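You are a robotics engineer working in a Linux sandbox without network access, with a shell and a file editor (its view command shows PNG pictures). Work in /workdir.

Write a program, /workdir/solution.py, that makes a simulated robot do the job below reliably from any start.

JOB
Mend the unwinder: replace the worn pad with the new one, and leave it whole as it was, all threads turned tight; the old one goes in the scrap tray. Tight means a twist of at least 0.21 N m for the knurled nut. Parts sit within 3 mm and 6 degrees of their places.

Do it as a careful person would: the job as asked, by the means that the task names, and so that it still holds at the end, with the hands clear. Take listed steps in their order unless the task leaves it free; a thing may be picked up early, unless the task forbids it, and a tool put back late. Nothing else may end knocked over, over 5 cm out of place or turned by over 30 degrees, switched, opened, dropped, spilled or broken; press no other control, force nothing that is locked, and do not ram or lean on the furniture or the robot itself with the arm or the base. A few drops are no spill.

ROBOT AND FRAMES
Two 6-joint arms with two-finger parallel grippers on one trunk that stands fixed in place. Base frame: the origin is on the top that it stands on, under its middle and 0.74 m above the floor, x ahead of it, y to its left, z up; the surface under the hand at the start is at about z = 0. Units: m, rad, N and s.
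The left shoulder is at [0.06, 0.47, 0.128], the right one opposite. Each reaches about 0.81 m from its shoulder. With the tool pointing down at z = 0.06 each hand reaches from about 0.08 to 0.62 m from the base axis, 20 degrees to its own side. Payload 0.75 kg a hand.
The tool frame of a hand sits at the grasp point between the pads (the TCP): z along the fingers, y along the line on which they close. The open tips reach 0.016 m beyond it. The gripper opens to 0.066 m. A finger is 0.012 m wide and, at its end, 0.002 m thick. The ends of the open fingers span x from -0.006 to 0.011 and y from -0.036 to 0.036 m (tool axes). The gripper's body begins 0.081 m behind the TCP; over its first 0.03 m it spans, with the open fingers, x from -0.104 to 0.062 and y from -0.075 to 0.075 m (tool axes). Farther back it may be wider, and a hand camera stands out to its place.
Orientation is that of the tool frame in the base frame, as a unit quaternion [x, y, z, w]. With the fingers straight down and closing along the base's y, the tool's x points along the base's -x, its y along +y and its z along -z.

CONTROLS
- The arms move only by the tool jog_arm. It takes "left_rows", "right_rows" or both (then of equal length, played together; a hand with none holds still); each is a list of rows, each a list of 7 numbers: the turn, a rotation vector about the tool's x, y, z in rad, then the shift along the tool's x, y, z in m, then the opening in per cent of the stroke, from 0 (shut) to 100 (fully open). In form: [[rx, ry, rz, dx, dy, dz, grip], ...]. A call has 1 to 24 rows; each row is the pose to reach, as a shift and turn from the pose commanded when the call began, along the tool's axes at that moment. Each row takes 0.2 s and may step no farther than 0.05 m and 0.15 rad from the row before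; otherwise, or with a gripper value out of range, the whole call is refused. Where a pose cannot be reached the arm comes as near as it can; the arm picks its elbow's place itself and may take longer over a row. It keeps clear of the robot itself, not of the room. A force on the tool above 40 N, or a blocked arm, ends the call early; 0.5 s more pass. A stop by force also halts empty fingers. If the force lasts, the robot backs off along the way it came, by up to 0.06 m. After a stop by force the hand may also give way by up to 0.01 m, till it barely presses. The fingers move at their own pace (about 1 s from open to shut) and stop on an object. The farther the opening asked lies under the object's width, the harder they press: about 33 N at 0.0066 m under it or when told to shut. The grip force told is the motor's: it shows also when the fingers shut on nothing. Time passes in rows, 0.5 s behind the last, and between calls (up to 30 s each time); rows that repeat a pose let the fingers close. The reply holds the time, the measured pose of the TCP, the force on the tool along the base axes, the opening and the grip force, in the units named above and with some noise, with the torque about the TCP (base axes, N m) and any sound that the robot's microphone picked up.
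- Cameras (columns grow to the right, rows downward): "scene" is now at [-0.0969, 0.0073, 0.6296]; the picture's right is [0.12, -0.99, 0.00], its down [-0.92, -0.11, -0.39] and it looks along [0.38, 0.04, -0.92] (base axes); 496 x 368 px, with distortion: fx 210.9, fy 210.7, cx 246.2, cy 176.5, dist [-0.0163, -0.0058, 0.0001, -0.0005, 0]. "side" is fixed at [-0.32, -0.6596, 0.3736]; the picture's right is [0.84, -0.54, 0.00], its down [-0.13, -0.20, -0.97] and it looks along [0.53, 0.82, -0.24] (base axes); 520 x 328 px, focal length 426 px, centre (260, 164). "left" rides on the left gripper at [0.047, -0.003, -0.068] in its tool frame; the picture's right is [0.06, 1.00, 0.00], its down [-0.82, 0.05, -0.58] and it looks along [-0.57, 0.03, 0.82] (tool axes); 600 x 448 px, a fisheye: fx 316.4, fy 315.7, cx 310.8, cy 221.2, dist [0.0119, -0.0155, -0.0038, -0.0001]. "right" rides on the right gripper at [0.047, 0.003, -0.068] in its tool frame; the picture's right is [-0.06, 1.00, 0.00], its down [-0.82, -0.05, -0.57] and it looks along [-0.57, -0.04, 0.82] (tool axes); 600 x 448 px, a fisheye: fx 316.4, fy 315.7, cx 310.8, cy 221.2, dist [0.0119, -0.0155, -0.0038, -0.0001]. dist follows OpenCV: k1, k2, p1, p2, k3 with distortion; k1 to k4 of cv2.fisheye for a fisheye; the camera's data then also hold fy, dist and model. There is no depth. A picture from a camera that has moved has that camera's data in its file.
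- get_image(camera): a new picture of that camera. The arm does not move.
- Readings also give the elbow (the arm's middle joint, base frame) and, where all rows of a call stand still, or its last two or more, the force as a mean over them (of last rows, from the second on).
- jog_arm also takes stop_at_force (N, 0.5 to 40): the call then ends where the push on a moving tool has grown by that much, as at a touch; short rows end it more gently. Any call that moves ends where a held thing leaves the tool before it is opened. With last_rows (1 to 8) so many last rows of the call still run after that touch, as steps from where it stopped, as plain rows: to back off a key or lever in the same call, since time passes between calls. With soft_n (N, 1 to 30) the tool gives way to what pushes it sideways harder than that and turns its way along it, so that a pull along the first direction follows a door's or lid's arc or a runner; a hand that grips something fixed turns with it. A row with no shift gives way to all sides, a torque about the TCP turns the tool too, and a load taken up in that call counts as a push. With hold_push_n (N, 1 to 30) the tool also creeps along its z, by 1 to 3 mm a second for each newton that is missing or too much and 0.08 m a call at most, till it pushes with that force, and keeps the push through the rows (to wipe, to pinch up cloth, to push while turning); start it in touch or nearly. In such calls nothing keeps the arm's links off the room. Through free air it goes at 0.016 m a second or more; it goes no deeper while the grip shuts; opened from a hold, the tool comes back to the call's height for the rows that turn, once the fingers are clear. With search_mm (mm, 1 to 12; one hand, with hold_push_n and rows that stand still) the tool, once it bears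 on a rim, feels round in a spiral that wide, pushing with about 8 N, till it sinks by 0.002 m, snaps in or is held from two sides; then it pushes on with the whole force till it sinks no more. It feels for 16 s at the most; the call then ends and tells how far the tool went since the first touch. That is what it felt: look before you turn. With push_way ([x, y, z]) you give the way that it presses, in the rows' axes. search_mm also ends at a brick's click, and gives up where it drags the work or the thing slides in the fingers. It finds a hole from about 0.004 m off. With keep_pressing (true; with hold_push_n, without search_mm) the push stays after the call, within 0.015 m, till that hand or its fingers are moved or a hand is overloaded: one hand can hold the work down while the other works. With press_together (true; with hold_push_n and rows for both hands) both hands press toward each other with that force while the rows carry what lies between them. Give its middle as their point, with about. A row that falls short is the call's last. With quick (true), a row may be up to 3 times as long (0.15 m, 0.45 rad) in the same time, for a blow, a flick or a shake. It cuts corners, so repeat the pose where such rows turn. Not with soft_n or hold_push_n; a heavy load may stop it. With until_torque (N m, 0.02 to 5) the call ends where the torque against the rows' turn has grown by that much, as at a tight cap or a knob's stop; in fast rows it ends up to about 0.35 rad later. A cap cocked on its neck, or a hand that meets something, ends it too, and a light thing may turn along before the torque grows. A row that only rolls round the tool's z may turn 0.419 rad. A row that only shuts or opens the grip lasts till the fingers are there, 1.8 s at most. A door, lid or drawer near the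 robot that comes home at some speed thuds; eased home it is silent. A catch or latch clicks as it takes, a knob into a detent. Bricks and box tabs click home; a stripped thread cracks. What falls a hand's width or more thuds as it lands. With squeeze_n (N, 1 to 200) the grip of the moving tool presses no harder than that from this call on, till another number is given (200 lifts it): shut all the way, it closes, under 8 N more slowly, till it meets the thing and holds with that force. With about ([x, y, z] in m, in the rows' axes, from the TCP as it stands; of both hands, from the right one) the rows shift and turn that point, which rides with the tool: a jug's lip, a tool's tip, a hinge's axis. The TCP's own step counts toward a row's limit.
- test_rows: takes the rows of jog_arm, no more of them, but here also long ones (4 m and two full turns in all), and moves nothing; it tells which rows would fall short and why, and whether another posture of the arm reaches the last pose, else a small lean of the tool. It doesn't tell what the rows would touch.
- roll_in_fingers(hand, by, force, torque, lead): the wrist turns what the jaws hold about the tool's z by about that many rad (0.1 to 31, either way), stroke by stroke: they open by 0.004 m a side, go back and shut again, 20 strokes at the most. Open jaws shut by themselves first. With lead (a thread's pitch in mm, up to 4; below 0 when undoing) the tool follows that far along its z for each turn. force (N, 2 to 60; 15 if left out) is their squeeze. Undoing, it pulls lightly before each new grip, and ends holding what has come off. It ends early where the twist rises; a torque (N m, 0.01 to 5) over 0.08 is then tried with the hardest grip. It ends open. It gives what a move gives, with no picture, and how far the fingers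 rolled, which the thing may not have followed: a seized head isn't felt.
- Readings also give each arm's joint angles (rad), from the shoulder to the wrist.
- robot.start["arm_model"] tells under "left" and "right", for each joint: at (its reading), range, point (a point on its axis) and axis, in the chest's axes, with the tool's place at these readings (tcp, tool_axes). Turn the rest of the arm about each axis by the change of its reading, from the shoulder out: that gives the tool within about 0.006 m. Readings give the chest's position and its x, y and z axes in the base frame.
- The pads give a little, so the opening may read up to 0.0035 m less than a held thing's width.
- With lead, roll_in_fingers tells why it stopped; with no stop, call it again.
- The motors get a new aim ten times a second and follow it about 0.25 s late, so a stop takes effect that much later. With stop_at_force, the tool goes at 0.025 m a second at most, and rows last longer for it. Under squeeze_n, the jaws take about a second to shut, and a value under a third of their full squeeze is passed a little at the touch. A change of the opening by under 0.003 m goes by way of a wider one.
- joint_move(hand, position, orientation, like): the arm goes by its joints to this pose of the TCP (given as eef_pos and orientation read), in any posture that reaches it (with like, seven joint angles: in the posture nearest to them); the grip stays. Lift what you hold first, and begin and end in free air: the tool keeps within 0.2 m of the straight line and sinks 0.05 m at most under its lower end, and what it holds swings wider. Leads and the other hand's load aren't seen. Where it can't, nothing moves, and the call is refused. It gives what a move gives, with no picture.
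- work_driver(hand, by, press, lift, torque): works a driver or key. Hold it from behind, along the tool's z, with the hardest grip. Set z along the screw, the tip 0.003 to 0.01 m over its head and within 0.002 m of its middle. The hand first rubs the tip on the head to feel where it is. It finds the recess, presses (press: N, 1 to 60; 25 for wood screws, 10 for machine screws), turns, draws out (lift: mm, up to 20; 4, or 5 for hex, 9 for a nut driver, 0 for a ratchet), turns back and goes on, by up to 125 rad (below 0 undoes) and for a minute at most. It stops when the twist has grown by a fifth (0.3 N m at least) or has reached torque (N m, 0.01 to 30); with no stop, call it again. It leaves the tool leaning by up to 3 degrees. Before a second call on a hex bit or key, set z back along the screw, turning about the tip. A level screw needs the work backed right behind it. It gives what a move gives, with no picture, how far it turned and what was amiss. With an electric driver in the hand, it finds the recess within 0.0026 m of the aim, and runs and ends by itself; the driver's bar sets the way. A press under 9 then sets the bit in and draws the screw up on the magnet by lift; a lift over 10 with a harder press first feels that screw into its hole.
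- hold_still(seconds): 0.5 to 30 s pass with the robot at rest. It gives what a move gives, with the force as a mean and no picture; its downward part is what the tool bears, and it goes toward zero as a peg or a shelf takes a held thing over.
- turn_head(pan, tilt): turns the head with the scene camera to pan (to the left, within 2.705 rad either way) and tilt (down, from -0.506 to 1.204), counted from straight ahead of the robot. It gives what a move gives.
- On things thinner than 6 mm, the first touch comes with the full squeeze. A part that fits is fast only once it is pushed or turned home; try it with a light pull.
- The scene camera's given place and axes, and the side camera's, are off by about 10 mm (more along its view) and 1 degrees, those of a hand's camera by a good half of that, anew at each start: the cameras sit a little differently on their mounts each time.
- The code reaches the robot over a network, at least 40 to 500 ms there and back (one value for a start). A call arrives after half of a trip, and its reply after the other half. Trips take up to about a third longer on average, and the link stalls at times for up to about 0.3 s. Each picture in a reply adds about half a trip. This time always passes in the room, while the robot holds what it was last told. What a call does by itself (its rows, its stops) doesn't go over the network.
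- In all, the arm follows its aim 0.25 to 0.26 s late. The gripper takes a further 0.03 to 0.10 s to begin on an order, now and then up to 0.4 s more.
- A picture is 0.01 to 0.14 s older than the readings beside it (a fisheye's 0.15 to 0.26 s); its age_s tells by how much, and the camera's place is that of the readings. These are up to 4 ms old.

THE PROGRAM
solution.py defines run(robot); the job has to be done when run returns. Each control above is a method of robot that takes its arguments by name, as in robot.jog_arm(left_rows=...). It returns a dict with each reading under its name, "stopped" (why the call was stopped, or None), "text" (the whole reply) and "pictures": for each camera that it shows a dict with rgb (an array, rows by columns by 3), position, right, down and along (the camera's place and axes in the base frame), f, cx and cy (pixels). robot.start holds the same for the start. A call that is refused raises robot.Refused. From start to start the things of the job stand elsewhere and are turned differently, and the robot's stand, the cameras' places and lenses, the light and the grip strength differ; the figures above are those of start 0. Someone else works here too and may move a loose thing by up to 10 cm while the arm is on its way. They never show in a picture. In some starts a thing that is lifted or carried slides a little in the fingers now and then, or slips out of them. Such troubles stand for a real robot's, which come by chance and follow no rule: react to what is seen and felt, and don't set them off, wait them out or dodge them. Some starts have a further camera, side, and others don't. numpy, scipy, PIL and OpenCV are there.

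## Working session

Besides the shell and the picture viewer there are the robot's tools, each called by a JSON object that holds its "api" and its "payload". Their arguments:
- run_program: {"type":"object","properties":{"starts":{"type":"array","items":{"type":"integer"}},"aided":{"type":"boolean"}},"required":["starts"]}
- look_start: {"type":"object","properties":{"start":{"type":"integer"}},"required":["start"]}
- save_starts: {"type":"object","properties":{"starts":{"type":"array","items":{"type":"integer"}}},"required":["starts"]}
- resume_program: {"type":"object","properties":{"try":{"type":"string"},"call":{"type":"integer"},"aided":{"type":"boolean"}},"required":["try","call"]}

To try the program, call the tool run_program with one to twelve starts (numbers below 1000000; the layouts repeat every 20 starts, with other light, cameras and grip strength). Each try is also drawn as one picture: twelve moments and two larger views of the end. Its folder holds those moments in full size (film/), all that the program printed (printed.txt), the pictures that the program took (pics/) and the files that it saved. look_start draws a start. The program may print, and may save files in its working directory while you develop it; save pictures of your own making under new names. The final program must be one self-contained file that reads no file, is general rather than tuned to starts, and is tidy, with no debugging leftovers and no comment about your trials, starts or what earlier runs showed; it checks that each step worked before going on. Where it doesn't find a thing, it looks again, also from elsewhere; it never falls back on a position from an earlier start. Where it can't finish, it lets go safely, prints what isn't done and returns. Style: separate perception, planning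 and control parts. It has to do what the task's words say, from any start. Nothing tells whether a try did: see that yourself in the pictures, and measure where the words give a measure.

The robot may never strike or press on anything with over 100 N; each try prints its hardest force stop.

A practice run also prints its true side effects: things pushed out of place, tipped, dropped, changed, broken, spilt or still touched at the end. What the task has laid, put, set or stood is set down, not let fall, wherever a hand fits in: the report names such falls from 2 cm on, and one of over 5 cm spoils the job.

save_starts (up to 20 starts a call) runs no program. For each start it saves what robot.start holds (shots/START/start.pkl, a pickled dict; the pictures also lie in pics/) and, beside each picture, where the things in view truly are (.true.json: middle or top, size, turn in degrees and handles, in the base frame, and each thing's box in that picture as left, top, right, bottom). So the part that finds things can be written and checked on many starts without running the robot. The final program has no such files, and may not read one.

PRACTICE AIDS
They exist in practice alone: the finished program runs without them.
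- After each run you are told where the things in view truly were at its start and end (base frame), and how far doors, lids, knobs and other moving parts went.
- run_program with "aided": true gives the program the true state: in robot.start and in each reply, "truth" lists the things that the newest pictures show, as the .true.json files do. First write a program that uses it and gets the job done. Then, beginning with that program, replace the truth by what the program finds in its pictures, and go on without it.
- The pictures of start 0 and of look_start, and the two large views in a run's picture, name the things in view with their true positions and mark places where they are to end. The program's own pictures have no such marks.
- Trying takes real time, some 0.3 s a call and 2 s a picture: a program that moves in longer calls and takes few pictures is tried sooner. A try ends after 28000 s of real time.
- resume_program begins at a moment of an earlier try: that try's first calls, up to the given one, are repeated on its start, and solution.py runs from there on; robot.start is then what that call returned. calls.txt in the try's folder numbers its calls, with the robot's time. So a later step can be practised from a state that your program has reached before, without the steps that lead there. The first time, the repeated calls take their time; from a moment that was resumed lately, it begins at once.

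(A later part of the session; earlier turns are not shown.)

```bash
cd /workdir; wc -l src/*.py; cat src/00_geometry.py src/10_models.py
```

```text
  159 src/00_geometry.py
  225 src/10_models.py
  270 src/20_perception.py
  213 src/25_finding.py
  222 src/30_planning.py
  184 src/40_control.py
  524 src/50_job.py
 1797 total
"""Replace the brake pad of the sticker unwinder.

The nut, sleeve, flange, roll and platter come off the spindle and are set down
on the table, the worn pad goes into the scrap tray, and the stack is rebuilt on
the new pad.  The arms' readings are some degrees off, so every pose is taken
from pictures: models of the things are fitted to the edges seen, and one filter
keeps the poses of the things, the cameras and the arms consistent.

Parts of this file: geometry, models, perception, planning, control, the job.
Units are m, rad, N and s; poses are 4 x 4 matrices in the base frame.
"""
from contextlib import suppress
from dataclasses import dataclass
from functools import partial

import cv2
import numpy as np
from scipy import ndimage
from scipy.spatial import ConvexHull, cKDTree

HANDS = ("left", "right")
UP = np.array([0.0, 0.0, 1.0])
FULL_OPENING = 0.066


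def other(hand):
    return HANDS[1 - HANDS.index(hand)]


class Failure(Exception):
    """A step of the job could not be done."""


class Mishap(Failure):
    """A step went wrong in a way that another try may put right."""


# ============================================================== geometry

def turn(vector):
    return cv2.Rodrigues(np.asarray(vector, float))[0]


def turn_vector(axes):
    spin = 0.5 * np.array([axes[2, 1] - axes[1, 2], axes[0, 2] - axes[2, 0], axes[1, 0] - axes[0, 1]])
    sine = np.linalg.norm(spin)
    angle = np.arctan2(sine, 0.5 * (np.trace(axes) - 1))
    if angle > 3.0:
        return cv2.Rodrigues(np.ascontiguousarray(axes))[0].ravel()
    return spin * angle / max(sine, 1e-12)


def make_pose(position=(0, 0, 0), axes=np.eye(3)):
    left, _, right = np.linalg.svd(axes)
    pose = np.eye(4)
    pose[:3, :3], pose[:3, 3] = left @ right, position
    return pose


def inverse(pose):
    return make_pose(-pose[:3, 3] @ pose[:3, :3], pose[:3, :3].T)


def transform(pose, points):
    return np.asarray(points) @ pose[:3, :3].T + pose[:3, 3]


def shifted(pose, shift):
    return make_pose(pose[:3, 3] + shift, pose[:3, :3])


def raised(pose, height):
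    return shifted(pose, height * UP)


def between(start, end, share):
    spin = turn_vector(end[:3, :3] @ start[:3, :3].T)
    return make_pose(start[:3, 3] + share * (end[:3, 3] - start[:3, 3]), turn(share * spin) @ start[:3, :3])


def gap(start, end):
    """Distance and angle between two poses."""
    return (np.linalg.norm(end[:3, 3] - start[:3, 3]),
            np.linalg.norm(turn_vector(end[:3, :3] @ start[:3, :3].T)))


def adjoint(pose):
    """Maps a twist (turn, shift) in the pose's own axes to one about the base origin."""
    axes = pose[:3, :3]
    return np.block([[axes, np.zeros((3, 3))], [np.cross(pose[:3, 3], axes.T).T, axes]])


def wrapped(angle):
    return (angle + np.pi) % (2 * np.pi) - np.pi


def heading(yaw):
    return np.array([np.cos(yaw), np.sin(yaw), 0.0])


def bearing(start, end):
    return np.arctan2(end[1] - start[1], end[0] - start[0])


def tool_axes(yaw, pitch=0.0):
    """Fingers down, camera behind them as seen along yaw; pitch leans the fingers forward."""
    return turn(yaw * UP) @ turn([0, np.pi - pitch, 0])


def tool_yaw(pose):
    return np.arctan2(-pose[0, 1], pose[1, 1])


def lean(pose):
    """Angle between a pose's z axis and the vertical."""
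    return np.arccos(np.clip(pose[2, 2], -1, 1))


class Kinematics:
    """The six turning joints of one arm."""

    def __init__(self, model, chest):
        self.joints = [j for j, (low, high) in enumerate(model["range"]) if high > low]
        axes = np.array(model["axis"])[self.joints] @ chest[:3, :3].T
        self.axes = axes / np.linalg.norm(axes, axis=1, keepdims=True)
        self.points = transform(chest, np.array(model["point"])[self.joints])
        self.zero = np.array(model["at"])[self.joints]
        self.limits = np.array(model["range"])[self.joints]
        self.home = chest @ make_pose(model["tcp"], np.array(model["tool_axes"]).T)
        self.shoulder = self.points[1]
        self.senses = np.sign([self.axes[0] @ UP, -self.axes[5] @ self.home[:3, 2]])  # of waist and roll, seen from above

    def forward(self, angles):
        """The tool's pose, and each joint's twist about the base origin as columns."""
        moved, axes, points = np.eye(4), [], []
        for axis, point, angle in zip(self.axes, self.points, angles - self.zero):
            axes.append(moved[:3, :3] @ axis)
            points.append(transform(moved, point))
            step = np.eye(4)
            step[:3, :3] = turn(axis * angle)
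            step[:3, 3] = point - step[:3, :3] @ point
            moved = moved @ step
        return moved @ self.home, np.vstack([np.transpose(axes), np.cross(points, axes).T])

    def solve(self, pose, seed=None):
        """Joint angles near the seed (or with the elbow up) that give the pose, or None."""
        swing = bearing(self.shoulder, pose[:3, 3])
        waist, roll = self.senses * [swing, wrapped(tool_yaw(pose) - swing)]
        angles = np.array([waist, 0.2, 1.5, 0.0, 1.2, roll] if seed is None else seed)
        for _ in range(40):
            now, twists = self.forward(angles)
            error = np.r_[0.2 * turn_vector(pose[:3, :3] @ now[:3, :3].T), pose[:3, 3] - now[:3, 3]]
            if np.abs(error).max() < 2e-5:
                inside = (angles > self.limits[:, 0] + 0.03) & (angles < self.limits[:, 1] - 0.03)
                return angles if inside.all() else None
            slope = np.vstack([0.2 * twists[:3], twists[3:] + np.cross(twists[:3].T, now[:3, 3]).T])
            step = np.linalg.solve(slope.T @ slope + 1e-5 * np.eye(6), slope.T @ error)
            angles += step / max(1.0, np.abs(step).max() / 0.3)
        return None


# ================================================================ models

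def ring_samples(centre, radius, height, count):
    angles = np.arange(count) * 2 * np.pi / count
    outward = np.c_[np.cos(angles), np.sin(angles), np.zeros(count)]
    return np.r_[centre, height] + radius * outward, np.cross(UP, outward), outward


def line_samples(start, end, count):
    start, end = np.asarray(start, float), np.asarray(end, float)
    shares = (np.arange(count)[:, None] + 0.5) / count
    return start + shares * (end - start), np.tile((end - start) / np.linalg.norm(end - start), (count, 1))


def joined(pieces):
    """Stacks pieces of (points, tangents, weight) into three arrays."""
    return (np.vstack([piece[0] for piece in pieces]), np.vstack([piece[1] for piece in pieces]),
            np.concatenate([np.broadcast_to(piece[2], len(piece[0])) for piece in pieces]))


@dataclass(frozen=True)
class Solid:
    """Upright cylinders (radius, bottom, top[, x, y]), a bore, and a slab with rounded edges."""
    cylinders: tuple = ()
    bore: float = 0.0
    slab: tuple = ()  # x from, x to, y from, y to, height, rounding
    wall: float = np.inf  # thickness of sides and floor, where the slab is hollow
    rounding: float = 0.0008

    @property
    def height(self):
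        return max(cylinder[2] for cylinder in self.cylinders)

    @property
    def radius(self):
        return max(cylinder[0] for cylinder in self.cylinders)

    def edges(self, eye, pixel):
        """Points, tangents and weights of the edges facing the eye; pixel is a pixel's size there."""
        pieces = self._slab_edges(eye, pixel) if self.slab else []
        for radius, bottom, top, *centre in self.cylinders:
            pieces += self._cylinder_edges(np.array(centre or [0, 0]), radius, bottom, top, eye, pixel)
        if self.bore and not 0 < eye[2] < self.height:
            count = int(np.clip(2 * self.bore / pixel, 8, 60))
            pieces.append((*ring_samples([0, 0], self.bore, self.height * (eye[2] > 0), count)[:2], 0.7))
        return joined(pieces)

    def _cylinder_edges(self, centre, radius, bottom, top, eye, pixel):
        pieces = []
        for height, face in ((top, UP), (bottom, -UP)):
            points, tangents, outward = ring_samples(centre, radius, height, int(np.clip(1.6 * radius / pixel, 8, 120)))
            sight = (eye - points) / np.linalg.norm(eye - points, axis=1, keepdims=True)
            wall_slant, face_slant = np.sum(sight * outward, axis=1), sight @ face
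            outline = (wall_slant > 0) != (face_slant > 0)
            crease = (face_slant > 0) & (wall_slant * (top - bottom) > 5 * pixel)
            grazing = np.arctan2(np.abs(wall_slant), np.abs(face_slant))[:, None]
            points = points + self.rounding * ((np.cos(grazing) - 1) * outward + (np.sin(grazing) - 1) * face)
            pieces.append((points[outline], tangents[outline], 1.0))
            pieces.append((points[crease], tangents[crease], 0.3))
        away = np.linalg.norm(eye[:2] - centre)
        if away > radius:
            count = int((top - bottom) * away / np.linalg.norm(eye - np.r_[centre, top]) / (3 * pixel))
            for side in (-1, 1) if count else ():
                foot = np.r_[centre, 0] + radius * heading(bearing(centre, eye) + side * np.arccos(radius / away))
                pieces.append((*line_samples(foot + bottom * UP, foot + top * UP, count), 1.0))
        return pieces

    def _slab_edges(self, eye, pixel):
        x0, x1, y0, y1, height, rounding = self.slab
        corners = np.array([[x0, y0, 0], [x1, y0, 0], [x1, y1, 0], [x0, y1, 0]])
        pieces = []
        for start, end in zip(corners, np.roll(corners, -1, axis=0)):
            length = np.linalg.norm(end - start)
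            along = (end - start) / length
            outward = np.cross(along, UP)
            beyond = (eye - start) @ outward
            level = rounding if beyond > 0 else height - rounding
            grazing = (eye[2] - level) * outward - (beyond + rounding) * UP
            offset = level * UP + rounding * (grazing / np.linalg.norm(grazing) - outward)
            count = int(np.clip(length / (6 * pixel), 6, 50))
            pieces.append((*line_samples(start + offset + 0.008 * along, end + offset - 0.008 * along, count), 1.0))
        return pieces

    def hides(self, points, eye):
        """Which points lie behind a cylinder as seen from the eye."""
        hidden = np.zeros(len(points), bool)
        sight = eye - points
        rise = np.where(np.abs(sight[:, 2]) < 1e-9, 1e-9, sight[:, 2])
        run = np.sum(sight[:, :2] ** 2, axis=1) + 1e-15
        for radius, bottom, top, *centre in self.cylinders:
            offset = points[:, :2] - (centre or [0, 0])
            middle = -np.sum(offset * sight[:, :2], axis=1) / run
            spread = middle ** 2 - (np.sum(offset ** 2, axis=1) - (radius - 3e-4) ** 2) / run
            half = np.sqrt(np.maximum(spread, 0))
            ends = (np.array([[bottom + 3e-4], [top - 3e-4]]) - points[:, 2]) / rise
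            enter = np.maximum(np.maximum(middle - half, ends.min(axis=0)), 0)
            leave = np.minimum(np.minimum(middle + half, ends.max(axis=0)), 1)
            hidden |= leave > enter
        return hidden

    def distance(self, points):
        """How far outside the solid each point lies."""
        beyond = [np.c_[np.linalg.norm(points[:, :2] - (centre or [0, 0]), axis=1) - radius, bottom - points[:, 2],
                        points[:, 2] - top] for radius, bottom, top, *centre in self.cylinders]
        if self.slab:
            x0, x1, y0, y1, height, _ = self.slab
            outside = np.maximum([x0, y0, 0] - points, points - [x1, y1, height])
            outside[:, 0] = np.maximum(outside[:, 0], -outside[:, :2].max(axis=1) - self.wall)
            beyond.append(outside)
        return np.linalg.norm(np.maximum(beyond, 0), axis=2).min(axis=0)

    def covers(self, points):
        """Which points lie within the slab's outline."""
        x0, x1, y0, y1 = self.slab[:4]
        return np.all((points[..., :2] > [x0, y0]) & (points[..., :2] < [x1, y1]), axis=-1)

    def tops(self, point):
        """Heights of the level faces under or over a point."""
        tops = [top for radius, _, top, *centre in self.cylinders if np.linalg.norm(point[:2] - (centre or [0, 0])) < radius]
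        return tops + ([min(self.slab[4], self.wall)] if self.slab and self.covers(point) else [])

    def depth(self, tilt):
        """How far the lowest point lies under the origin when the axis is tilted."""
        return max(radius * abs(np.sin(tilt)) - end * np.cos(tilt) for radius, *ends in self.cylinders for end in ends)


@dataclass(frozen=True)
class Fingers:
    """Both fingers at one opening, in the tool frame."""
    opening: float

    REACH = 0.016
    OUTLINE = (  # of the finger on +y as the hand's camera sees it: from, to, samples
        ((-0.0001, 0.0, 0.016), (0.0084, 0.0, 0.016), 8),
        ((-0.0213, 0.0057, -0.040), (-0.0008, 0.0, 0.016), 28),
        ((0.0091, 0.0016, 0.016), (0.0161, 0.0177, -0.020), 22))
    HULL = ConvexHull([(x, y, z) for xs, ys, z in (((-0.0018, 0.0101), (-0.0008, 0.0026), 0.017),
                                                   ((-0.0150, 0.0171), (0.0027, 0.0187), -0.020),
                                                   ((-0.0320, 0.0320), (0.0070, 0.0380), -0.065))
                       for x in xs for y in ys])
    BODY = np.array([(x, y, z) for x in np.linspace(-0.104, 0.062, 10) for y in np.linspace(-0.075, 0.075, 9)
                     for z in (-0.081, -0.11, -0.15) if x > -0.05 or abs(y) < 0.04])

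    def _placed(self, points, side):
        return (np.asarray(points) + [0, self.opening / 2, 0]) * [1, side, 1]

    def balls(self):
        """Middles and radii of balls that cover the fingers and the gripper's body with a margin."""
        tip, waist, root = self.HULL.points.reshape(3, 4, 3)
        finger = np.vstack([*np.linspace(tip, waist, 6), *np.linspace(waist, root, 4)[1:]])
        points = np.vstack([self._placed(finger, -1), self._placed(finger, 1), self.BODY])
        return points, np.interp(points[:, 2], [-0.081, self.REACH], [0.013, 0.003])

    def edges(self, eye, pixel):
        return joined([(*line_samples(self._placed(start, side), self._placed(end, side), count), 1.0)
                       for side in (-1, 1) for start, end, count in self.OUTLINE])

    def hides(self, points, eye):
        hidden = np.zeros(len(points), bool)
        normals, offsets = self.HULL.equations[:, :3], self.HULL.equations[:, 3]
        for side in (-1, 1):
            outside = (points * [1, side, 1] - [0, self.opening / 2, 0]) @ normals.T + offsets
            rate = ((eye - points) * [1, side, 1]) @ normals.T + 1e-12
            crossing = -outside / rate
            hidden |= np.where(rate < 0, crossing, 0).max(axis=1) < np.where(rate > 0, crossing, 1).min(axis=1)
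        return hidden


SPINDLE_TOP, THREAD_END = 0.129, 0.113


@dataclass(frozen=True)
class Part:
    """A part of the stack, with its origin in the middle of its underside."""
    name: str
    solid: Solid       # its last cylinder is the one gripped
    seat: float        # height of its underside in the assembled unwinder
    hold: float        # height of the fingertips over its underside
    pitch: float = 0.0  # of the tool, so that the gripper's body passes beside the spindle
    ledges: tuple = (SPINDLE_TOP, THREAD_END)  # heights at which its bore may catch on the way down
    fingertip: tuple = (0.004, 0.0, Fingers.REACH)  # the point of the tool that lies on its axis

    @property
    def width(self):
        return 2 * self.solid.cylinders[-1][0]

    def resting_pose(self, ground, yaw=0.0, tilt=0.0):
        """Its pose when it rests with its middle over a point, tilted toward yaw."""
        axes = turn(yaw * UP) @ turn([0, tilt, 0])
        return make_pose(ground + self.solid.depth(tilt) * UP - 0.5 * self.solid.height * axes[:, 2] * [1, 1, 0], axes)

    def attitudes(self):
        """The yaws and tilts in which it may come to rest after a fall, other than upright."""
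        reversible = len(self.solid.cylinders) == 1
        leaning = [(0.0, 0.01), *((yaw, 0.4) for yaw in np.arange(6) * np.pi / 3)]
        lying = [(yaw, np.pi / 2) for yaw in np.arange(6 if reversible else 12) * np.pi / 6]
        return [(0.0, np.pi)] * (not reversible) + lying * (self.solid.height > self.solid.radius) + leaning


UNWINDER = Solid(cylinders=((0.004, 0.026, SPINDLE_TOP), (0.019, 0.008, 0.026), (0.0055, 0.008, 0.049, 0.028, -0.0985)),
                 slab=(-0.0602, 0.0602, -0.1154, 0.0754, 0.0077, 0.003))
TRAY = Solid(slab=(-0.05, 0.05, -0.065, 0.065, 0.025, 0.001), wall=0.004)
TURRET = Solid(((0.1, 0.0, 0.08), (0.065, 0.08, 0.18)))  # under each shoulder
MAST = Solid(((0.05, 0.0, 0.065), (0.036, 0.065, 0.115),
              *((0.03, z, z + 0.04, 0.04 - 0.45 * z, 0.0) for z in np.arange(0.11, 0.5, 0.04))))
PAD = Solid(((0.027, 0.0, 0.010),), bore=0.0053)

NUT = Part("nut", Solid(((0.0075, 0.0, 0.0055), (0.0158, 0.0055, 0.017)), bore=0.0044), 0.117, 0.003,
           ledges=(SPINDLE_TOP,), fingertip=(0.0005, 0.0, Fingers.REACH))
SLEEVE = Part("sleeve", Solid(((0.0106, 0.0, 0.018),), bore=0.0047), 0.099, 0.008)
FLANGE = Part("flange", Solid(((0.05, 0.0, 0.0044), (0.0145, 0.0044, 0.019)), bore=0.0046), 0.080, 0.010)
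ROLL = Part("roll", Solid(((0.029, 0.0, 0.040),), bore=0.0148), 0.040, 0.028, ledges=(0.074,))
PLATTER = Part("platter", Solid(((0.05, 0.0, 0.0044), (0.012, 0.0044, 0.038)), bore=0.0046), 0.036, 0.024)
WORN_PAD = Part("worn pad", PAD, 0.026, 0.0045, pitch=0.55)
NEW_PAD = Part("new pad", PAD, 0.026, 0.0045, pitch=0.55)
STACK = (PLATTER, ROLL, FLANGE, SLEEVE, NUT)
PARTS = {part.name: part for part in (WORN_PAD, NEW_PAD) + STACK}

TONES = {  # log brightness, log red over green and log green over blue, less those of the table
    "table": (0.0, 0.0, 0.0), "unwinder": (-0.45, -0.23, -0.28),
    "nut": (-0.3, 0.82, -0.18), "sleeve": (0.45, -0.2, -0.22), "flange": (-0.15, -0.7, -0.74),
    "roll": (0.48, -0.18, -0.16), "platter": (0.4, -0.2, -0.25), "worn pad": (-0.5, -0.15, -0.2),
    "new pad": (0.5, -0.18, -0.14)}
```

```bash
cd /workdir; cat src/20_perception.py
```

```text
# ============================================================ perception

class Picture:
    """One picture with its lens."""

    def __init__(self, shot):
        self.rgb = np.ascontiguousarray(shot["rgb"])
        self.lab = cv2.GaussianBlur(cv2.cvtColor(self.rgb.astype(np.float32) / 255, cv2.COLOR_RGB2Lab), (0, 0), 0.6)
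        self.tones = np.log(self.rgb.astype(np.float32) + 6) @ np.float32([[1 / 3, 1, 0], [1 / 3, -1, 1], [1 / 3, 0, -1]])
        self.focal = np.array([shot["f"], shot.get("fy", shot["f"])])
        self.centre = np.array([shot["cx"], shot["cy"]])
        self.size = np.array(self.rgb.shape[1::-1])
        self.fisheye = shot.get("model") == "fisheye"
        self.dist = np.array(shot.get("dist", np.zeros(5)), float)
        self.told_pose = make_pose(shot["position"], np.transpose([shot["right"], shot["down"], shot["along"]]))

    def project(self, points):
        """Pixels of points given in the camera's axes."""
        flat, depth = points[..., :2], points[..., 2:]
        if self.fisheye:
            away = np.linalg.norm(flat, axis=-1, keepdims=True) + 1e-12
            angle = np.minimum(np.arctan2(away, depth), 1.3)
            return self.centre + self.focal * flat / away * angle * np.polyval([*self.dist[::-1], 1], angle ** 2)
        k1, k2, p1, p2, k3 = self.dist
        flat = flat / np.maximum(depth, 1e-3)
        square = np.minimum(np.sum(flat ** 2, axis=-1, keepdims=True), 3.0)
        bent = flat * (np.polyval([k3, k2, k1, 1], square) + 2 * (flat @ [[p2], [p1]])) + square * [p2, p1]
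        return self.centre + self.focal * bent

    def shows(self, pixels):
        inside = np.all((pixels > 4) & (pixels < self.size - 5), axis=-1)
        if self.fisheye:
            inside &= np.linalg.norm(pixels - self.centre, axis=-1) < 0.98 * self.focal[0]
        return inside

    def sample(self, image, pixels):
        return cv2.remap(image, pixels.astype(np.float32), None, cv2.INTER_LINEAR, borderMode=cv2.BORDER_REPLICATE)

    def nearest_edges(self, pixels, normals, spread):
        """Offset along each normal of the likeliest edge, and that edge's contrast."""
        steps = np.arange(-2 * int(2.5 * spread + 2), 2 * int(2.5 * spread + 2) + 1) / 2
        lines = pixels[:, None] + steps[:, None] * normals[:, None]
        along = (normals[:, ::-1] * [-1, 1])[:, None]
        colours = sum(self.sample(self.lab, lines + side * along) for side in (-1.2, 0, 1.2)) / 3
        contrast = np.linalg.norm(colours[:, 2:] - colours[:, :-2], axis=2)
        before, here, after, steps = contrast[:, :-2], contrast[:, 1:-1], contrast[:, 2:], steps[2:-2]
        merit = ((here >= before) & (here > after)) * np.minimum(here, 25) * np.exp(-0.5 * (steps / spread) ** 2)
        best = np.arange(len(pixels)), merit.argmax(axis=1)
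        bend = np.minimum(before[best] - 2 * here[best] + after[best], -1e-6)
        finer = np.clip(0.25 * (before[best] - after[best]) / bend, -0.25, 0.25)
        return steps[best[1]] + finer, here[best] * (merit[best] > 0)

    def edge_support(self, pixels, normals):
        """Mean contrast across each row of trial edge pixels."""
        smooth = cv2.GaussianBlur(self.lab, (0, 0), 1.3)
        across = sum(self.sample(cv2.Sobel(smooth, -1, *order, ksize=1), pixels) * normals[:, axis, None]
                     for axis, order in enumerate(((1, 0), (0, 1))))
        return np.mean(np.minimum(np.linalg.norm(across, axis=2), 10) * self.shows(pixels), axis=1)


@dataclass
class Edges:
    """Model edges as one camera should see them."""
    points: np.ndarray   # in the camera's axes
    pixels: np.ndarray
    normals: np.ndarray  # in the picture
    weights: np.ndarray
    slopes: np.ndarray   # pixels along the normal for each entry of the state
    sway: np.ndarray     # shift of their middle, in the camera's axes, for each entry of the state


class World:
    """Where everything is believed to be, with one covariance over all of it.

    A hand's state is the offsets of its joints from their readings; any other
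    frame's state is a small twist of its pose relative to its parent.
    """

    CAMERAS = {"left": "left camera", "right": "right camera", "scene": "scene camera"}
    EDGE_NOISE = 1.5  # pixels; neighbouring samples share their errors

    def __init__(self, kinematics, angles):
        self.kinematics = kinematics
        self.angles = dict(angles)
        self.offsets = {hand: np.zeros(6) for hand in HANDS}
        self.shapes = {"unwinder": UNWINDER, "tray": TRAY, **{name: part.solid for name, part in PARTS.items()}}
        self.parents, self.locals = {}, {}
        names = [*HANDS, *self.CAMERAS.values(), *self.shapes]
        self.slots = {name: slice(6 * index, 6 * index + 6) for index, name in enumerate(names)}
        self.covariance = np.zeros((6 * len(names),) * 2)
        for hand in HANDS:
            tool, twists = kinematics[hand].forward(self.angles[hand])
            at_tcp = np.linalg.solve(adjoint(tool), twists)[3:]
            self.covariance[self.slots[hand], self.slots[hand]] = np.linalg.inv(
                np.eye(6) / 0.05 ** 2 + at_tcp.T @ at_tcp / 0.007 ** 2)

    def put(self, name, parent, local, turn_doubt, shift_doubt):
        """Sets a frame's pose anew, with standard deviations along its own axes."""
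        self.parents[name], self.locals[name] = parent, local
        self.covariance[self.slots[name]] = self.covariance[:, self.slots[name]] = 0
        self.doubt(name, np.r_[np.broadcast_to(turn_doubt, 3), np.broadcast_to(shift_doubt, 3)])

    def forget(self, name):
        self.parents.pop(name, None)
        self.locals.pop(name, None)

    def doubt(self, name, deviations):
        self.covariance[self.slots[name], self.slots[name]] += np.diag(np.square(deviations))

    def doubt_level(self, name, deviations):
        """Like doubt, with the deviations along the base's axes."""
        spread = np.kron(np.eye(2), self.pose(name)[:3, :3].T) * deviations
        self.covariance[self.slots[name], self.slots[name]] += spread @ spread.T

    def read_arm(self, hand, angles, opening):
        """Takes new readings; a joint that has moved may have crossed its play or bent otherwise."""
        travel = np.abs(angles - self.angles[hand])
        self.doubt(hand, 0.0002 + np.minimum(travel, 0.0025) + 0.008 * np.sqrt(travel))
        self.angles[hand], self.shapes[hand] = angles, Fingers(opening)

    def new_picture(self, hand):
        """No two pictures agree fully with the models, however still the hand has stood."""
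        self.doubt(hand, np.full(6, 0.002))

    def children(self, parent):
        return [name for name, own in self.parents.items() if own == parent and name in self.shapes]

    def resting(self):
        """The known things that are in no hand."""
        return self.children(None) + self.children("unwinder")

    def frame(self, name):
        """A frame's pose, and its twist about the base origin for each entry of the state."""
        twists = np.zeros((6, len(self.covariance)))
        if name is None:
            return np.eye(4), twists
        if name in HANDS:
            pose, twists[:, self.slots[name]] = self.kinematics[name].forward(self.angles[name] + self.offsets[name])
            return pose, twists
        parent, twists = self.frame(self.parents[name])
        pose = parent @ self.locals[name]
        twists[:, self.slots[name]] = adjoint(pose)
        return pose, twists

    def pose(self, name):
        return self.frame(name)[0]

    def position(self, name):
        return self.pose(name)[:3, 3]

    def state(self):
        return dict(self.offsets), dict(self.locals), dict(self.parents), self.covariance.copy()

    def restore(self, state):
        self.offsets, self.locals, self.parents = (dict(entry) for entry in state[:3])
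        self.covariance = state[3].copy()

    def _shift_state(self, step):
        for hand in HANDS:
            self.offsets[hand] = self.offsets[hand] + step[self.slots[hand]]
        for name, local in self.locals.items():
            twist = step[self.slots[name]]
            self.locals[name] = local @ make_pose(twist[3:], turn(twist[:3]))

    def sight(self, camera, name, local, seen):
        """Takes in that a point of a thing shows where the camera would now see the point seen."""
        (eye, eye_twists), (pose, twists) = self.frame(self.CAMERAS[camera]), self.frame(name)
        point, twists = transform(pose, local), twists - eye_twists
        across = np.linalg.svd([seen - eye[:3, 3]])[2][1:]
        slopes = across @ (twists[3:] + np.cross(twists[:3].T, point).T)
        gain = self.covariance @ slopes.T @ np.linalg.inv(slopes @ self.covariance @ slopes.T + 0.004 ** 2 * np.eye(2))
        self._shift_state(gain @ across @ (seen - point))
        self.covariance = self.covariance - gain @ slopes @ self.covariance

    def hidden(self, points, eye, but=()):
        """Which points (base frame) are covered by a known thing or by fingers."""
        hidden = np.zeros(len(points), bool)
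        for name, shape in self.shapes.items():
            if name not in but and (name in HANDS or name in self.locals):
                back = inverse(self.pose(name))
                hidden |= shape.hides(transform(back, points), transform(back, eye))
        return hidden

    def edges(self, picture, camera, names):
        """The visible edges of the named things, or None where there are too few."""
        eye_pose, eye_twists = self.frame(self.CAMERAS[camera])
        eye, to_camera = eye_pose[:3, 3], inverse(eye_pose)
        pieces, twists = [], []
        for name in names:
            pose, own_twists = self.frame(name)
            pixel = np.linalg.norm(pose[:3, 3] - eye) / picture.focal[0]
            points, tangents, weights = self.shapes[name].edges(transform(inverse(pose), eye), pixel)
            pieces.append((transform(pose, points), tangents @ pose[:3, :3].T, weights))
            twists.append(own_twists - eye_twists)
        owners = np.repeat(np.arange(len(names)), [len(piece[0]) for piece in pieces])
        points, tangents, weights = joined(pieces)
        seen = picture.shows(picture.project(transform(to_camera, points)))
        seen &= ~self.hidden(points, eye, but=set(names) & set(HANDS))
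        if seen.sum() < 12:
            return None
        points, tangents, weights, twists = points[seen], tangents[seen], weights[seen], np.array(twists)[owners[seen]]
        local = transform(to_camera, points)
        pixels = picture.project(local)
        lens = np.stack([picture.project(local + 1e-5 * axis) - pixels for axis in eye_pose[:3, :3]], axis=2) / 1e-5
        normals = np.einsum("nij,nj->ni", lens, tangents)[:, ::-1] * [1, -1]
        normals /= np.linalg.norm(normals, axis=1, keepdims=True) + 1e-12
        pull = np.einsum("ni,nij->nj", normals, lens)
        slopes = np.einsum("ni,nij->nj", np.c_[np.cross(points, pull), pull], twists)
        twist = twists.mean(axis=0)
        sway = to_camera[:3, :3] @ (twist[3:] + np.cross(twist[:3].T, points.mean(axis=0)).T)
        return Edges(local, pixels, normals, weights, slopes, sway)

    def _search(self, picture, edges):
        """Slides the edges over their likely range; gives the best offset of each along its normal."""
        variances, axes = np.linalg.eigh(edges.sway @ self.covariance @ edges.sway.T)
        deviations = np.sqrt(np.maximum(variances, 1e-12))
        every = max(1, len(edges.points) // 100)
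        points, normals = edges.points[::every], edges.normals[::every]
        ranges = []
        for deviation, axis in zip(deviations, axes.T):
            moved = picture.project(points + deviation * axis) - edges.pixels[::every]
            count = int(min(3.2 * np.sqrt(np.mean(np.sum(moved * normals, axis=1) ** 2)) / 1.5, 14))
            ranges.append(np.linspace(-3.2, 3.2, 2 * count + 1) if count else np.zeros(1))
        grid = np.stack(np.meshgrid(*ranges), axis=-1).reshape(-1, 3)
        grid = grid[np.linalg.norm(grid, axis=1) < 3.9]
        shifts = (grid * deviations) @ axes.T
        support = picture.edge_support(picture.project(points + shifts[:, None]), normals)
        best = shifts[np.argmax(support * (1 - 0.012 * np.sum(grid ** 2, axis=1)))]
        return np.sum((picture.project(edges.points + best) - edges.pixels) * edges.normals, axis=1)

    def _solve(self, edges, offsets, weights, spread, so_far):
        """One robust filter step; gives the change of the state and the new covariance."""
        slopes, step = edges.slopes, np.zeros(len(so_far))
        left = np.zeros(len(offsets)) if spread > 3 else offsets
        for _ in range(4):
            trust = weights / (1 + (2 * left / spread) ** 2) / max(self.EDGE_NOISE, 0.7 * spread) ** 2
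            posterior = np.linalg.solve(np.eye(len(step)) + self.covariance @ (slopes.T * trust) @ slopes, self.covariance)
            step = posterior @ (slopes.T @ (trust * (offsets + slopes @ so_far))) - so_far
            left = offsets - slopes @ step
        return step, (posterior + posterior.T) / 2

    def fit(self, picture, camera, names, least=0.5):
        """Fits the named things to a picture.

        Gives the share of their edges that was found; under least, nothing is changed.
        """
        before, so_far, share = self.state(), np.zeros(len(self.covariance)), 0.0
        for spread in (None, 3.5, 2.5, 1.8, 1.3, 1.0, 1.0):
            edges = self.edges(picture, camera, names)
            if edges is None:
                share = 0.0
                break
            if spread is None:
                step, posterior = self._solve(edges, self._search(picture, edges), edges.weights, 4.0, so_far)
            else:
                offsets, contrast = picture.nearest_edges(edges.pixels, edges.normals, spread)
                weights = edges.weights * np.clip((contrast - 1.5) / 8, 0, 1)
                step, posterior = self._solve(edges, offsets, weights, spread, so_far)
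                share = np.average((np.abs(offsets) < 1.0) & (contrast > 3), weights=edges.weights)
            self._shift_state(step)
            so_far += step
        if share < least or share == 0:
            self.restore(before)
        else:
            self.covariance = posterior
            for name in {*HANDS, "scene camera"} - {camera, self.CAMERAS[camera]}:  # these followed to first order only
                self.doubt(name, np.full(6, 0.1 * np.linalg.norm(so_far[self.slots[name]])))
        return share
```

```bash
cd /workdir; cat src/25_finding.py
```

```text
class TopView:
    """A picture laid flat on a level plane over the table."""

    CELL = 0.003
    CORNER = np.array([-0.3, -0.63])
    PLACES = CORNER + CELL * np.moveaxis(np.mgrid[:340, :420], 0, -1)

    def __init__(self, world, picture, camera, height):
        self.points = np.dstack([self.PLACES, np.full(self.PLACES.shape[:2], height)])
        local = transform(inverse(world.pose(World.CAMERAS[camera])), self.points)
        pixels = picture.project(local)
        self.shown = picture.shows(pixels) & (local[..., 2] > 0.02)
        self.tones = picture.sample(picture.tones, pixels)
        wood = self.shown & np.all(np.abs(self.PLACES - [0.17, 0]) < [0.22, 0.36], axis=2)
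        wood &= np.all((self.tones > [3.7, 0.05, 0.12]) & (self.tones < [5.4, 0.6, 0.75]), axis=2)
        self.tones -= np.median(self.tones[wood], axis=0) if wood.sum() > 200 else np.float32([4.9, 0.24, 0.3])
        for _ in range(4):  # the table's colour drifts with shade and glare
            bare = (self.likeness("table") > 0.5).astype(np.float32)
            self.tones -= cv2.blur(self.tones * bare[..., None], (31, 31)) / (cv2.blur(bare, (31, 31))[..., None] + 0.05)

    @classmethod
    def look_up(cls, grid, points):
        cells = np.clip(np.round((points[..., :2] - cls.CORNER) / cls.CELL), 0, np.array(grid.shape) - 1).astype(int)
        return grid[cells[..., 0], cells[..., 1]]

    def likeness(self, name):
        """How much each cell looks like the named thing, from 0 to 1."""
        tone = np.array(TONES[name])
        leeway = np.r_[1.0 if name == "table" else 0.35, 0.1 + 0.25 * np.abs(tone[1:])]
        return (np.exp(-0.5 * np.sum(((self.tones - tone) / leeway) ** 2, axis=2)) * self.shown).astype(np.float32)

    def discs(self, name):
        """Middles of the round patches that look like the named part, best first, and whether table lies round each."""
        solid, likeness = PARTS[name].solid, self.likeness(name)
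        size = int((1.2 * solid.radius + 0.012) / self.CELL) + 1
        away = self.CELL * np.hypot(*np.mgrid[-size:size + 1, -size:size + 1])
        inside, around = (away > 0.8 * solid.bore) & (away < 0.9 * solid.radius), away > 1.1 * solid.radius + 0.003
        around &= away < size * self.CELL
        score = cv2.filter2D(likeness, -1, inside / inside.sum() - around / around.sum())
        peaks = (score > 0.2) & (score == ndimage.maximum_filter(score, size))
        on_table = cv2.filter2D(self.likeness("table"), -1, around / around.sum()) > 0.15
        order = np.argsort(-score[peaks])
        return self.points[peaks][order], on_table[peaks][order]


def best_fit(world, picture, camera, guesses, least, unlikely=()):
    """Tries each guess, which sets the world up and names what to fit, and keeps the best.

    An unlikely guess has to fit clearly better than the others.
    """
    before = best = world.state()
    best_merit = 0.0
    for guess, handicap in [*((guess, 0.0) for guess in guesses), *((guess, 0.1) for guess in unlikely)]:
        if best_merit + handicap > 0.9:
            break
        world.restore(before)
        merit = world.fit(picture, camera, guess(), least) - handicap
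        if merit >= max(least, best_merit):
            best, best_merit = world.state(), merit
    world.restore(best)
    return best_merit > 0


def assembly(world):
    return ["unwinder", *world.children("unwinder")]


def seat(world, part, doubt=0.0003):
    world.put(part.name, "unwinder", make_pose(part.seat * UP), [0.003, 0.003, 0], doubt)


def stand(world, name, position, yaw, doubt):
    world.put(name, None, make_pose(position, turn(yaw * UP)), [0, 0, 8 * doubt], [doubt, doubt, 0])


def lay(world, part, position, yaw=0.0, tilt=0.0):
    """Takes a part to rest at a position; only a leaning one is free in its tilt and height."""
    leaning = 0 < tilt < 1
    world.put(part.name, None, part.resting_pose(position, yaw, tilt), 0, 0)
    world.doubt_level(part.name, [0.15 * leaning, 0.15 * leaning, 0.2 * np.sin(tilt), 0.004, 0.004, 0.004 * leaning])


def ground(world, position, but=None):
    """The point under a position on which a loose part would rest."""
    tops = [world.position(name)[2] + top for name in world.resting() if name != but
            for top in world.shapes[name].tops(transform(inverse(world.pose(name)), position))]
    return np.r_[position[:2], max([0.0, *(top for top in tops if top < position[2])])]


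def find_unwinder(world, picture, camera):
    """Finds the whole unwinder by its blue flange and the plate under it."""
    flange_top = (FLANGE.seat + FLANGE.solid.cylinders[0][2]) * UP
    view = TopView(world, picture, camera, UNWINDER.slab[4])
    plate = view.likeness("unwinder") - view.likeness("table")
    x0, x1, y0, y1 = UNWINDER.slab[:4]
    samples = np.array([(x, y, 0) for x in np.linspace(x0, x1, 20) for y in np.linspace(y0, y1, 30)])

    def guess(seen, twist):
        if "unwinder" in world.locals:
            world.sight(camera, "unwinder", flange_top, seen)
        else:
            yaw = max(np.arange(0, 2 * np.pi, 0.04),
                      key=lambda yaw: TopView.look_up(plate, seen + samples @ turn(yaw * UP).T).mean())
            stand(world, "unwinder", seen - flange_top, yaw + twist, 0.01)
            for part in (WORN_PAD, *STACK):
                seat(world, part)
        return assembly(world)

    twists = (0,) if "unwinder" in world.locals else (0, 0.1, -0.1)
    discs = TopView(world, picture, camera, flange_top[2]).discs(FLANGE.name)[0]
    return best_fit(world, picture, camera, [partial(guess, seen, twist) for seen in discs[:2] for twist in twists], 0.65)


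def find_tray(world, picture, camera):
    """Finds the tray as an orange rectangle of its size."""
    view = TopView(world, picture, camera, 0.6 * TRAY.slab[4])
    orange = view.shown & (view.tones[..., 1] > 0.17) & (view.tones[..., 2] > -0.08)
    patches, count = ndimage.label(ndimage.binary_opening(ndimage.binary_fill_holes(ndimage.binary_closing(orange, iterations=2))))

    def guess(middle, size, degrees):
        stand(world, "tray", (*middle, 0), np.radians(degrees + 90 * (size[0] > size[1])), 0.007)
        return ["tray"]

    boxes = [cv2.minAreaRect(view.PLACES[patches == patch].astype(np.float32)) for patch in range(1, count + 1)]
    boxes = [box for box in boxes if np.abs(np.sort(box[1]) - 2 * np.array(TRAY.slab[1:4:2])).max() < 0.025]
    return best_fit(world, picture, camera, [partial(guess, *box) for box in boxes], 0.35)


def likely_places(world, picture, camera, part):
    """Points of the table, the tray or the unwinder on which something like the part seems to rest."""
    eye, rise, places = world.position(World.CAMERAS[camera]), max(part.solid.cylinders)[2], []
    stacked = [PARTS[name] for name in world.children("unwinder") if name != part.name]
    for level in {0.0, *(under.seat + max(under.solid.cylinders)[2] for under in stacked if under.solid.radius > 0.02)}:
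        for seen, on_table in zip(*TopView(world, picture, camera, level + rise).discs(part.name)):
            place = ground(world, seen * [1, 1, 0] + (level + 0.012) * UP, part.name)
            behind = eye + (seen - eye) * (eye[2] - place[2] - 0.002) / (eye[2] - seen[2])
            if (on_table or place[2] > 0) and place[2] > level - 0.002 and not world.hidden(behind[None], eye, [part.name])[0]:
                places.append(place)
    return places


def find_loose(world, picture, camera, part, near=np.zeros(3), within=np.inf):
    """Finds a loose part, as it was believed to lie, or upright, or as it may have fallen."""
    def as_believed():
        world.doubt_level(part.name, [0, 0, 0, 0.004, 0.004, 0])
        return [part.name]

    def guess(*placing):
        lay(world, part, *placing)
        return [part.name]

    places = [place for place in likely_places(world, picture, camera, part) if np.linalg.norm((place - near)[:2]) < within]
    guesses = [as_believed] * (part.name in world.locals) + [partial(guess, place) for place in places[:5]]
    fallen = [partial(guess, place, *attitude) for place in places[:3] for attitude in part.attitudes()]
    return best_fit(world, picture, camera, guesses, 0.5, fallen)


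def find_again(world, picture, camera, name, least=0.45):
    """Finds a thing that should still stand where it was."""
    def guess():
        world.doubt_level(name, [0, 0, 0, 0.002, 0.002, 0])
        return [name]

    return best_fit(world, picture, camera, [guess], least)


def find_held(world, picture, part):
    """Finds a part with the camera of the hand that holds it; it may have swung between the fingers or slid."""
    local = world.locals[part.name]

    def guess(swing, slide):
        pivot = make_pose(part.fingertip)
        world.locals[part.name] = pivot @ make_pose([0, 0, slide], turn([0, swing, 0])) @ inverse(pivot) @ local
        world.doubt(part.name, [0.08, 0.08, 0, 0.003, 0.003, 0.003] if slide else [0.015, 0.015, 0, 0.0005, 0.0005, 0.001])
        return [part.name]

    moved = [partial(guess, swing, slide) for swing in (0, 0.2, -0.2, 0.4, -0.4) for slide in (0.001, 0.007)]
    return best_fit(world, picture, world.parents[part.name], [partial(guess, 0, 0)], 0.45, moved)


def find_on_spindle(world, picture, camera, part, heights):
    """Measures a part that should sit on the spindle near one of the given heights."""
    def guess(height):
        world.put(part.name, "unwinder", make_pose(height * UP), [0.02, 0.02, 0], [0.0007, 0.0007, 0.002])
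        return [part.name]

    return best_fit(world, picture, camera, [partial(guess, height) for height in heights], 0.55)


class Table:
    """Where the table is bare, and how high the unknown things on it may be."""

    SLOPE, HIGHEST = 2.5, 0.28

    def __init__(self, world, picture):
        self.world = world
        self.clear = np.zeros(TopView.PLACES.shape[:2], bool)
        self.update(picture)

    def update(self, picture):
        """Takes in a picture of the scene camera; what the arms hide in it stays as last seen."""
        world, view = self.world, TopView(self.world, picture, "scene", 0.0)
        bare = ~ndimage.binary_opening(view.likeness("table") < 0.4, np.ones((3, 3)), border_value=1)
        floor, eye = view.points.reshape(-1, 3), world.position("scene camera")
        known = world.hidden(floor, eye, but=[*HANDS, *world.children("left"), *world.children("right")]) | MAST.hides(floor, eye)
        for name in set(world.children(None)) - set(PARTS):
            for height in (0.0, world.shapes[name].slab[4]):
                known |= world.shapes[name].covers(transform(inverse(world.pose(name)), floor + (eye - floor) * height / eye[2]))
        self.clear |= bare | ndimage.binary_dilation(known.reshape(bare.shape), iterations=4)
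        self.heights = np.minimum(self.SLOPE * TopView.CELL * ndimage.distance_transform_edt(~self.clear), self.HIGHEST)
        self.room = TopView.CELL * ndimage.distance_transform_edt(bare)
```

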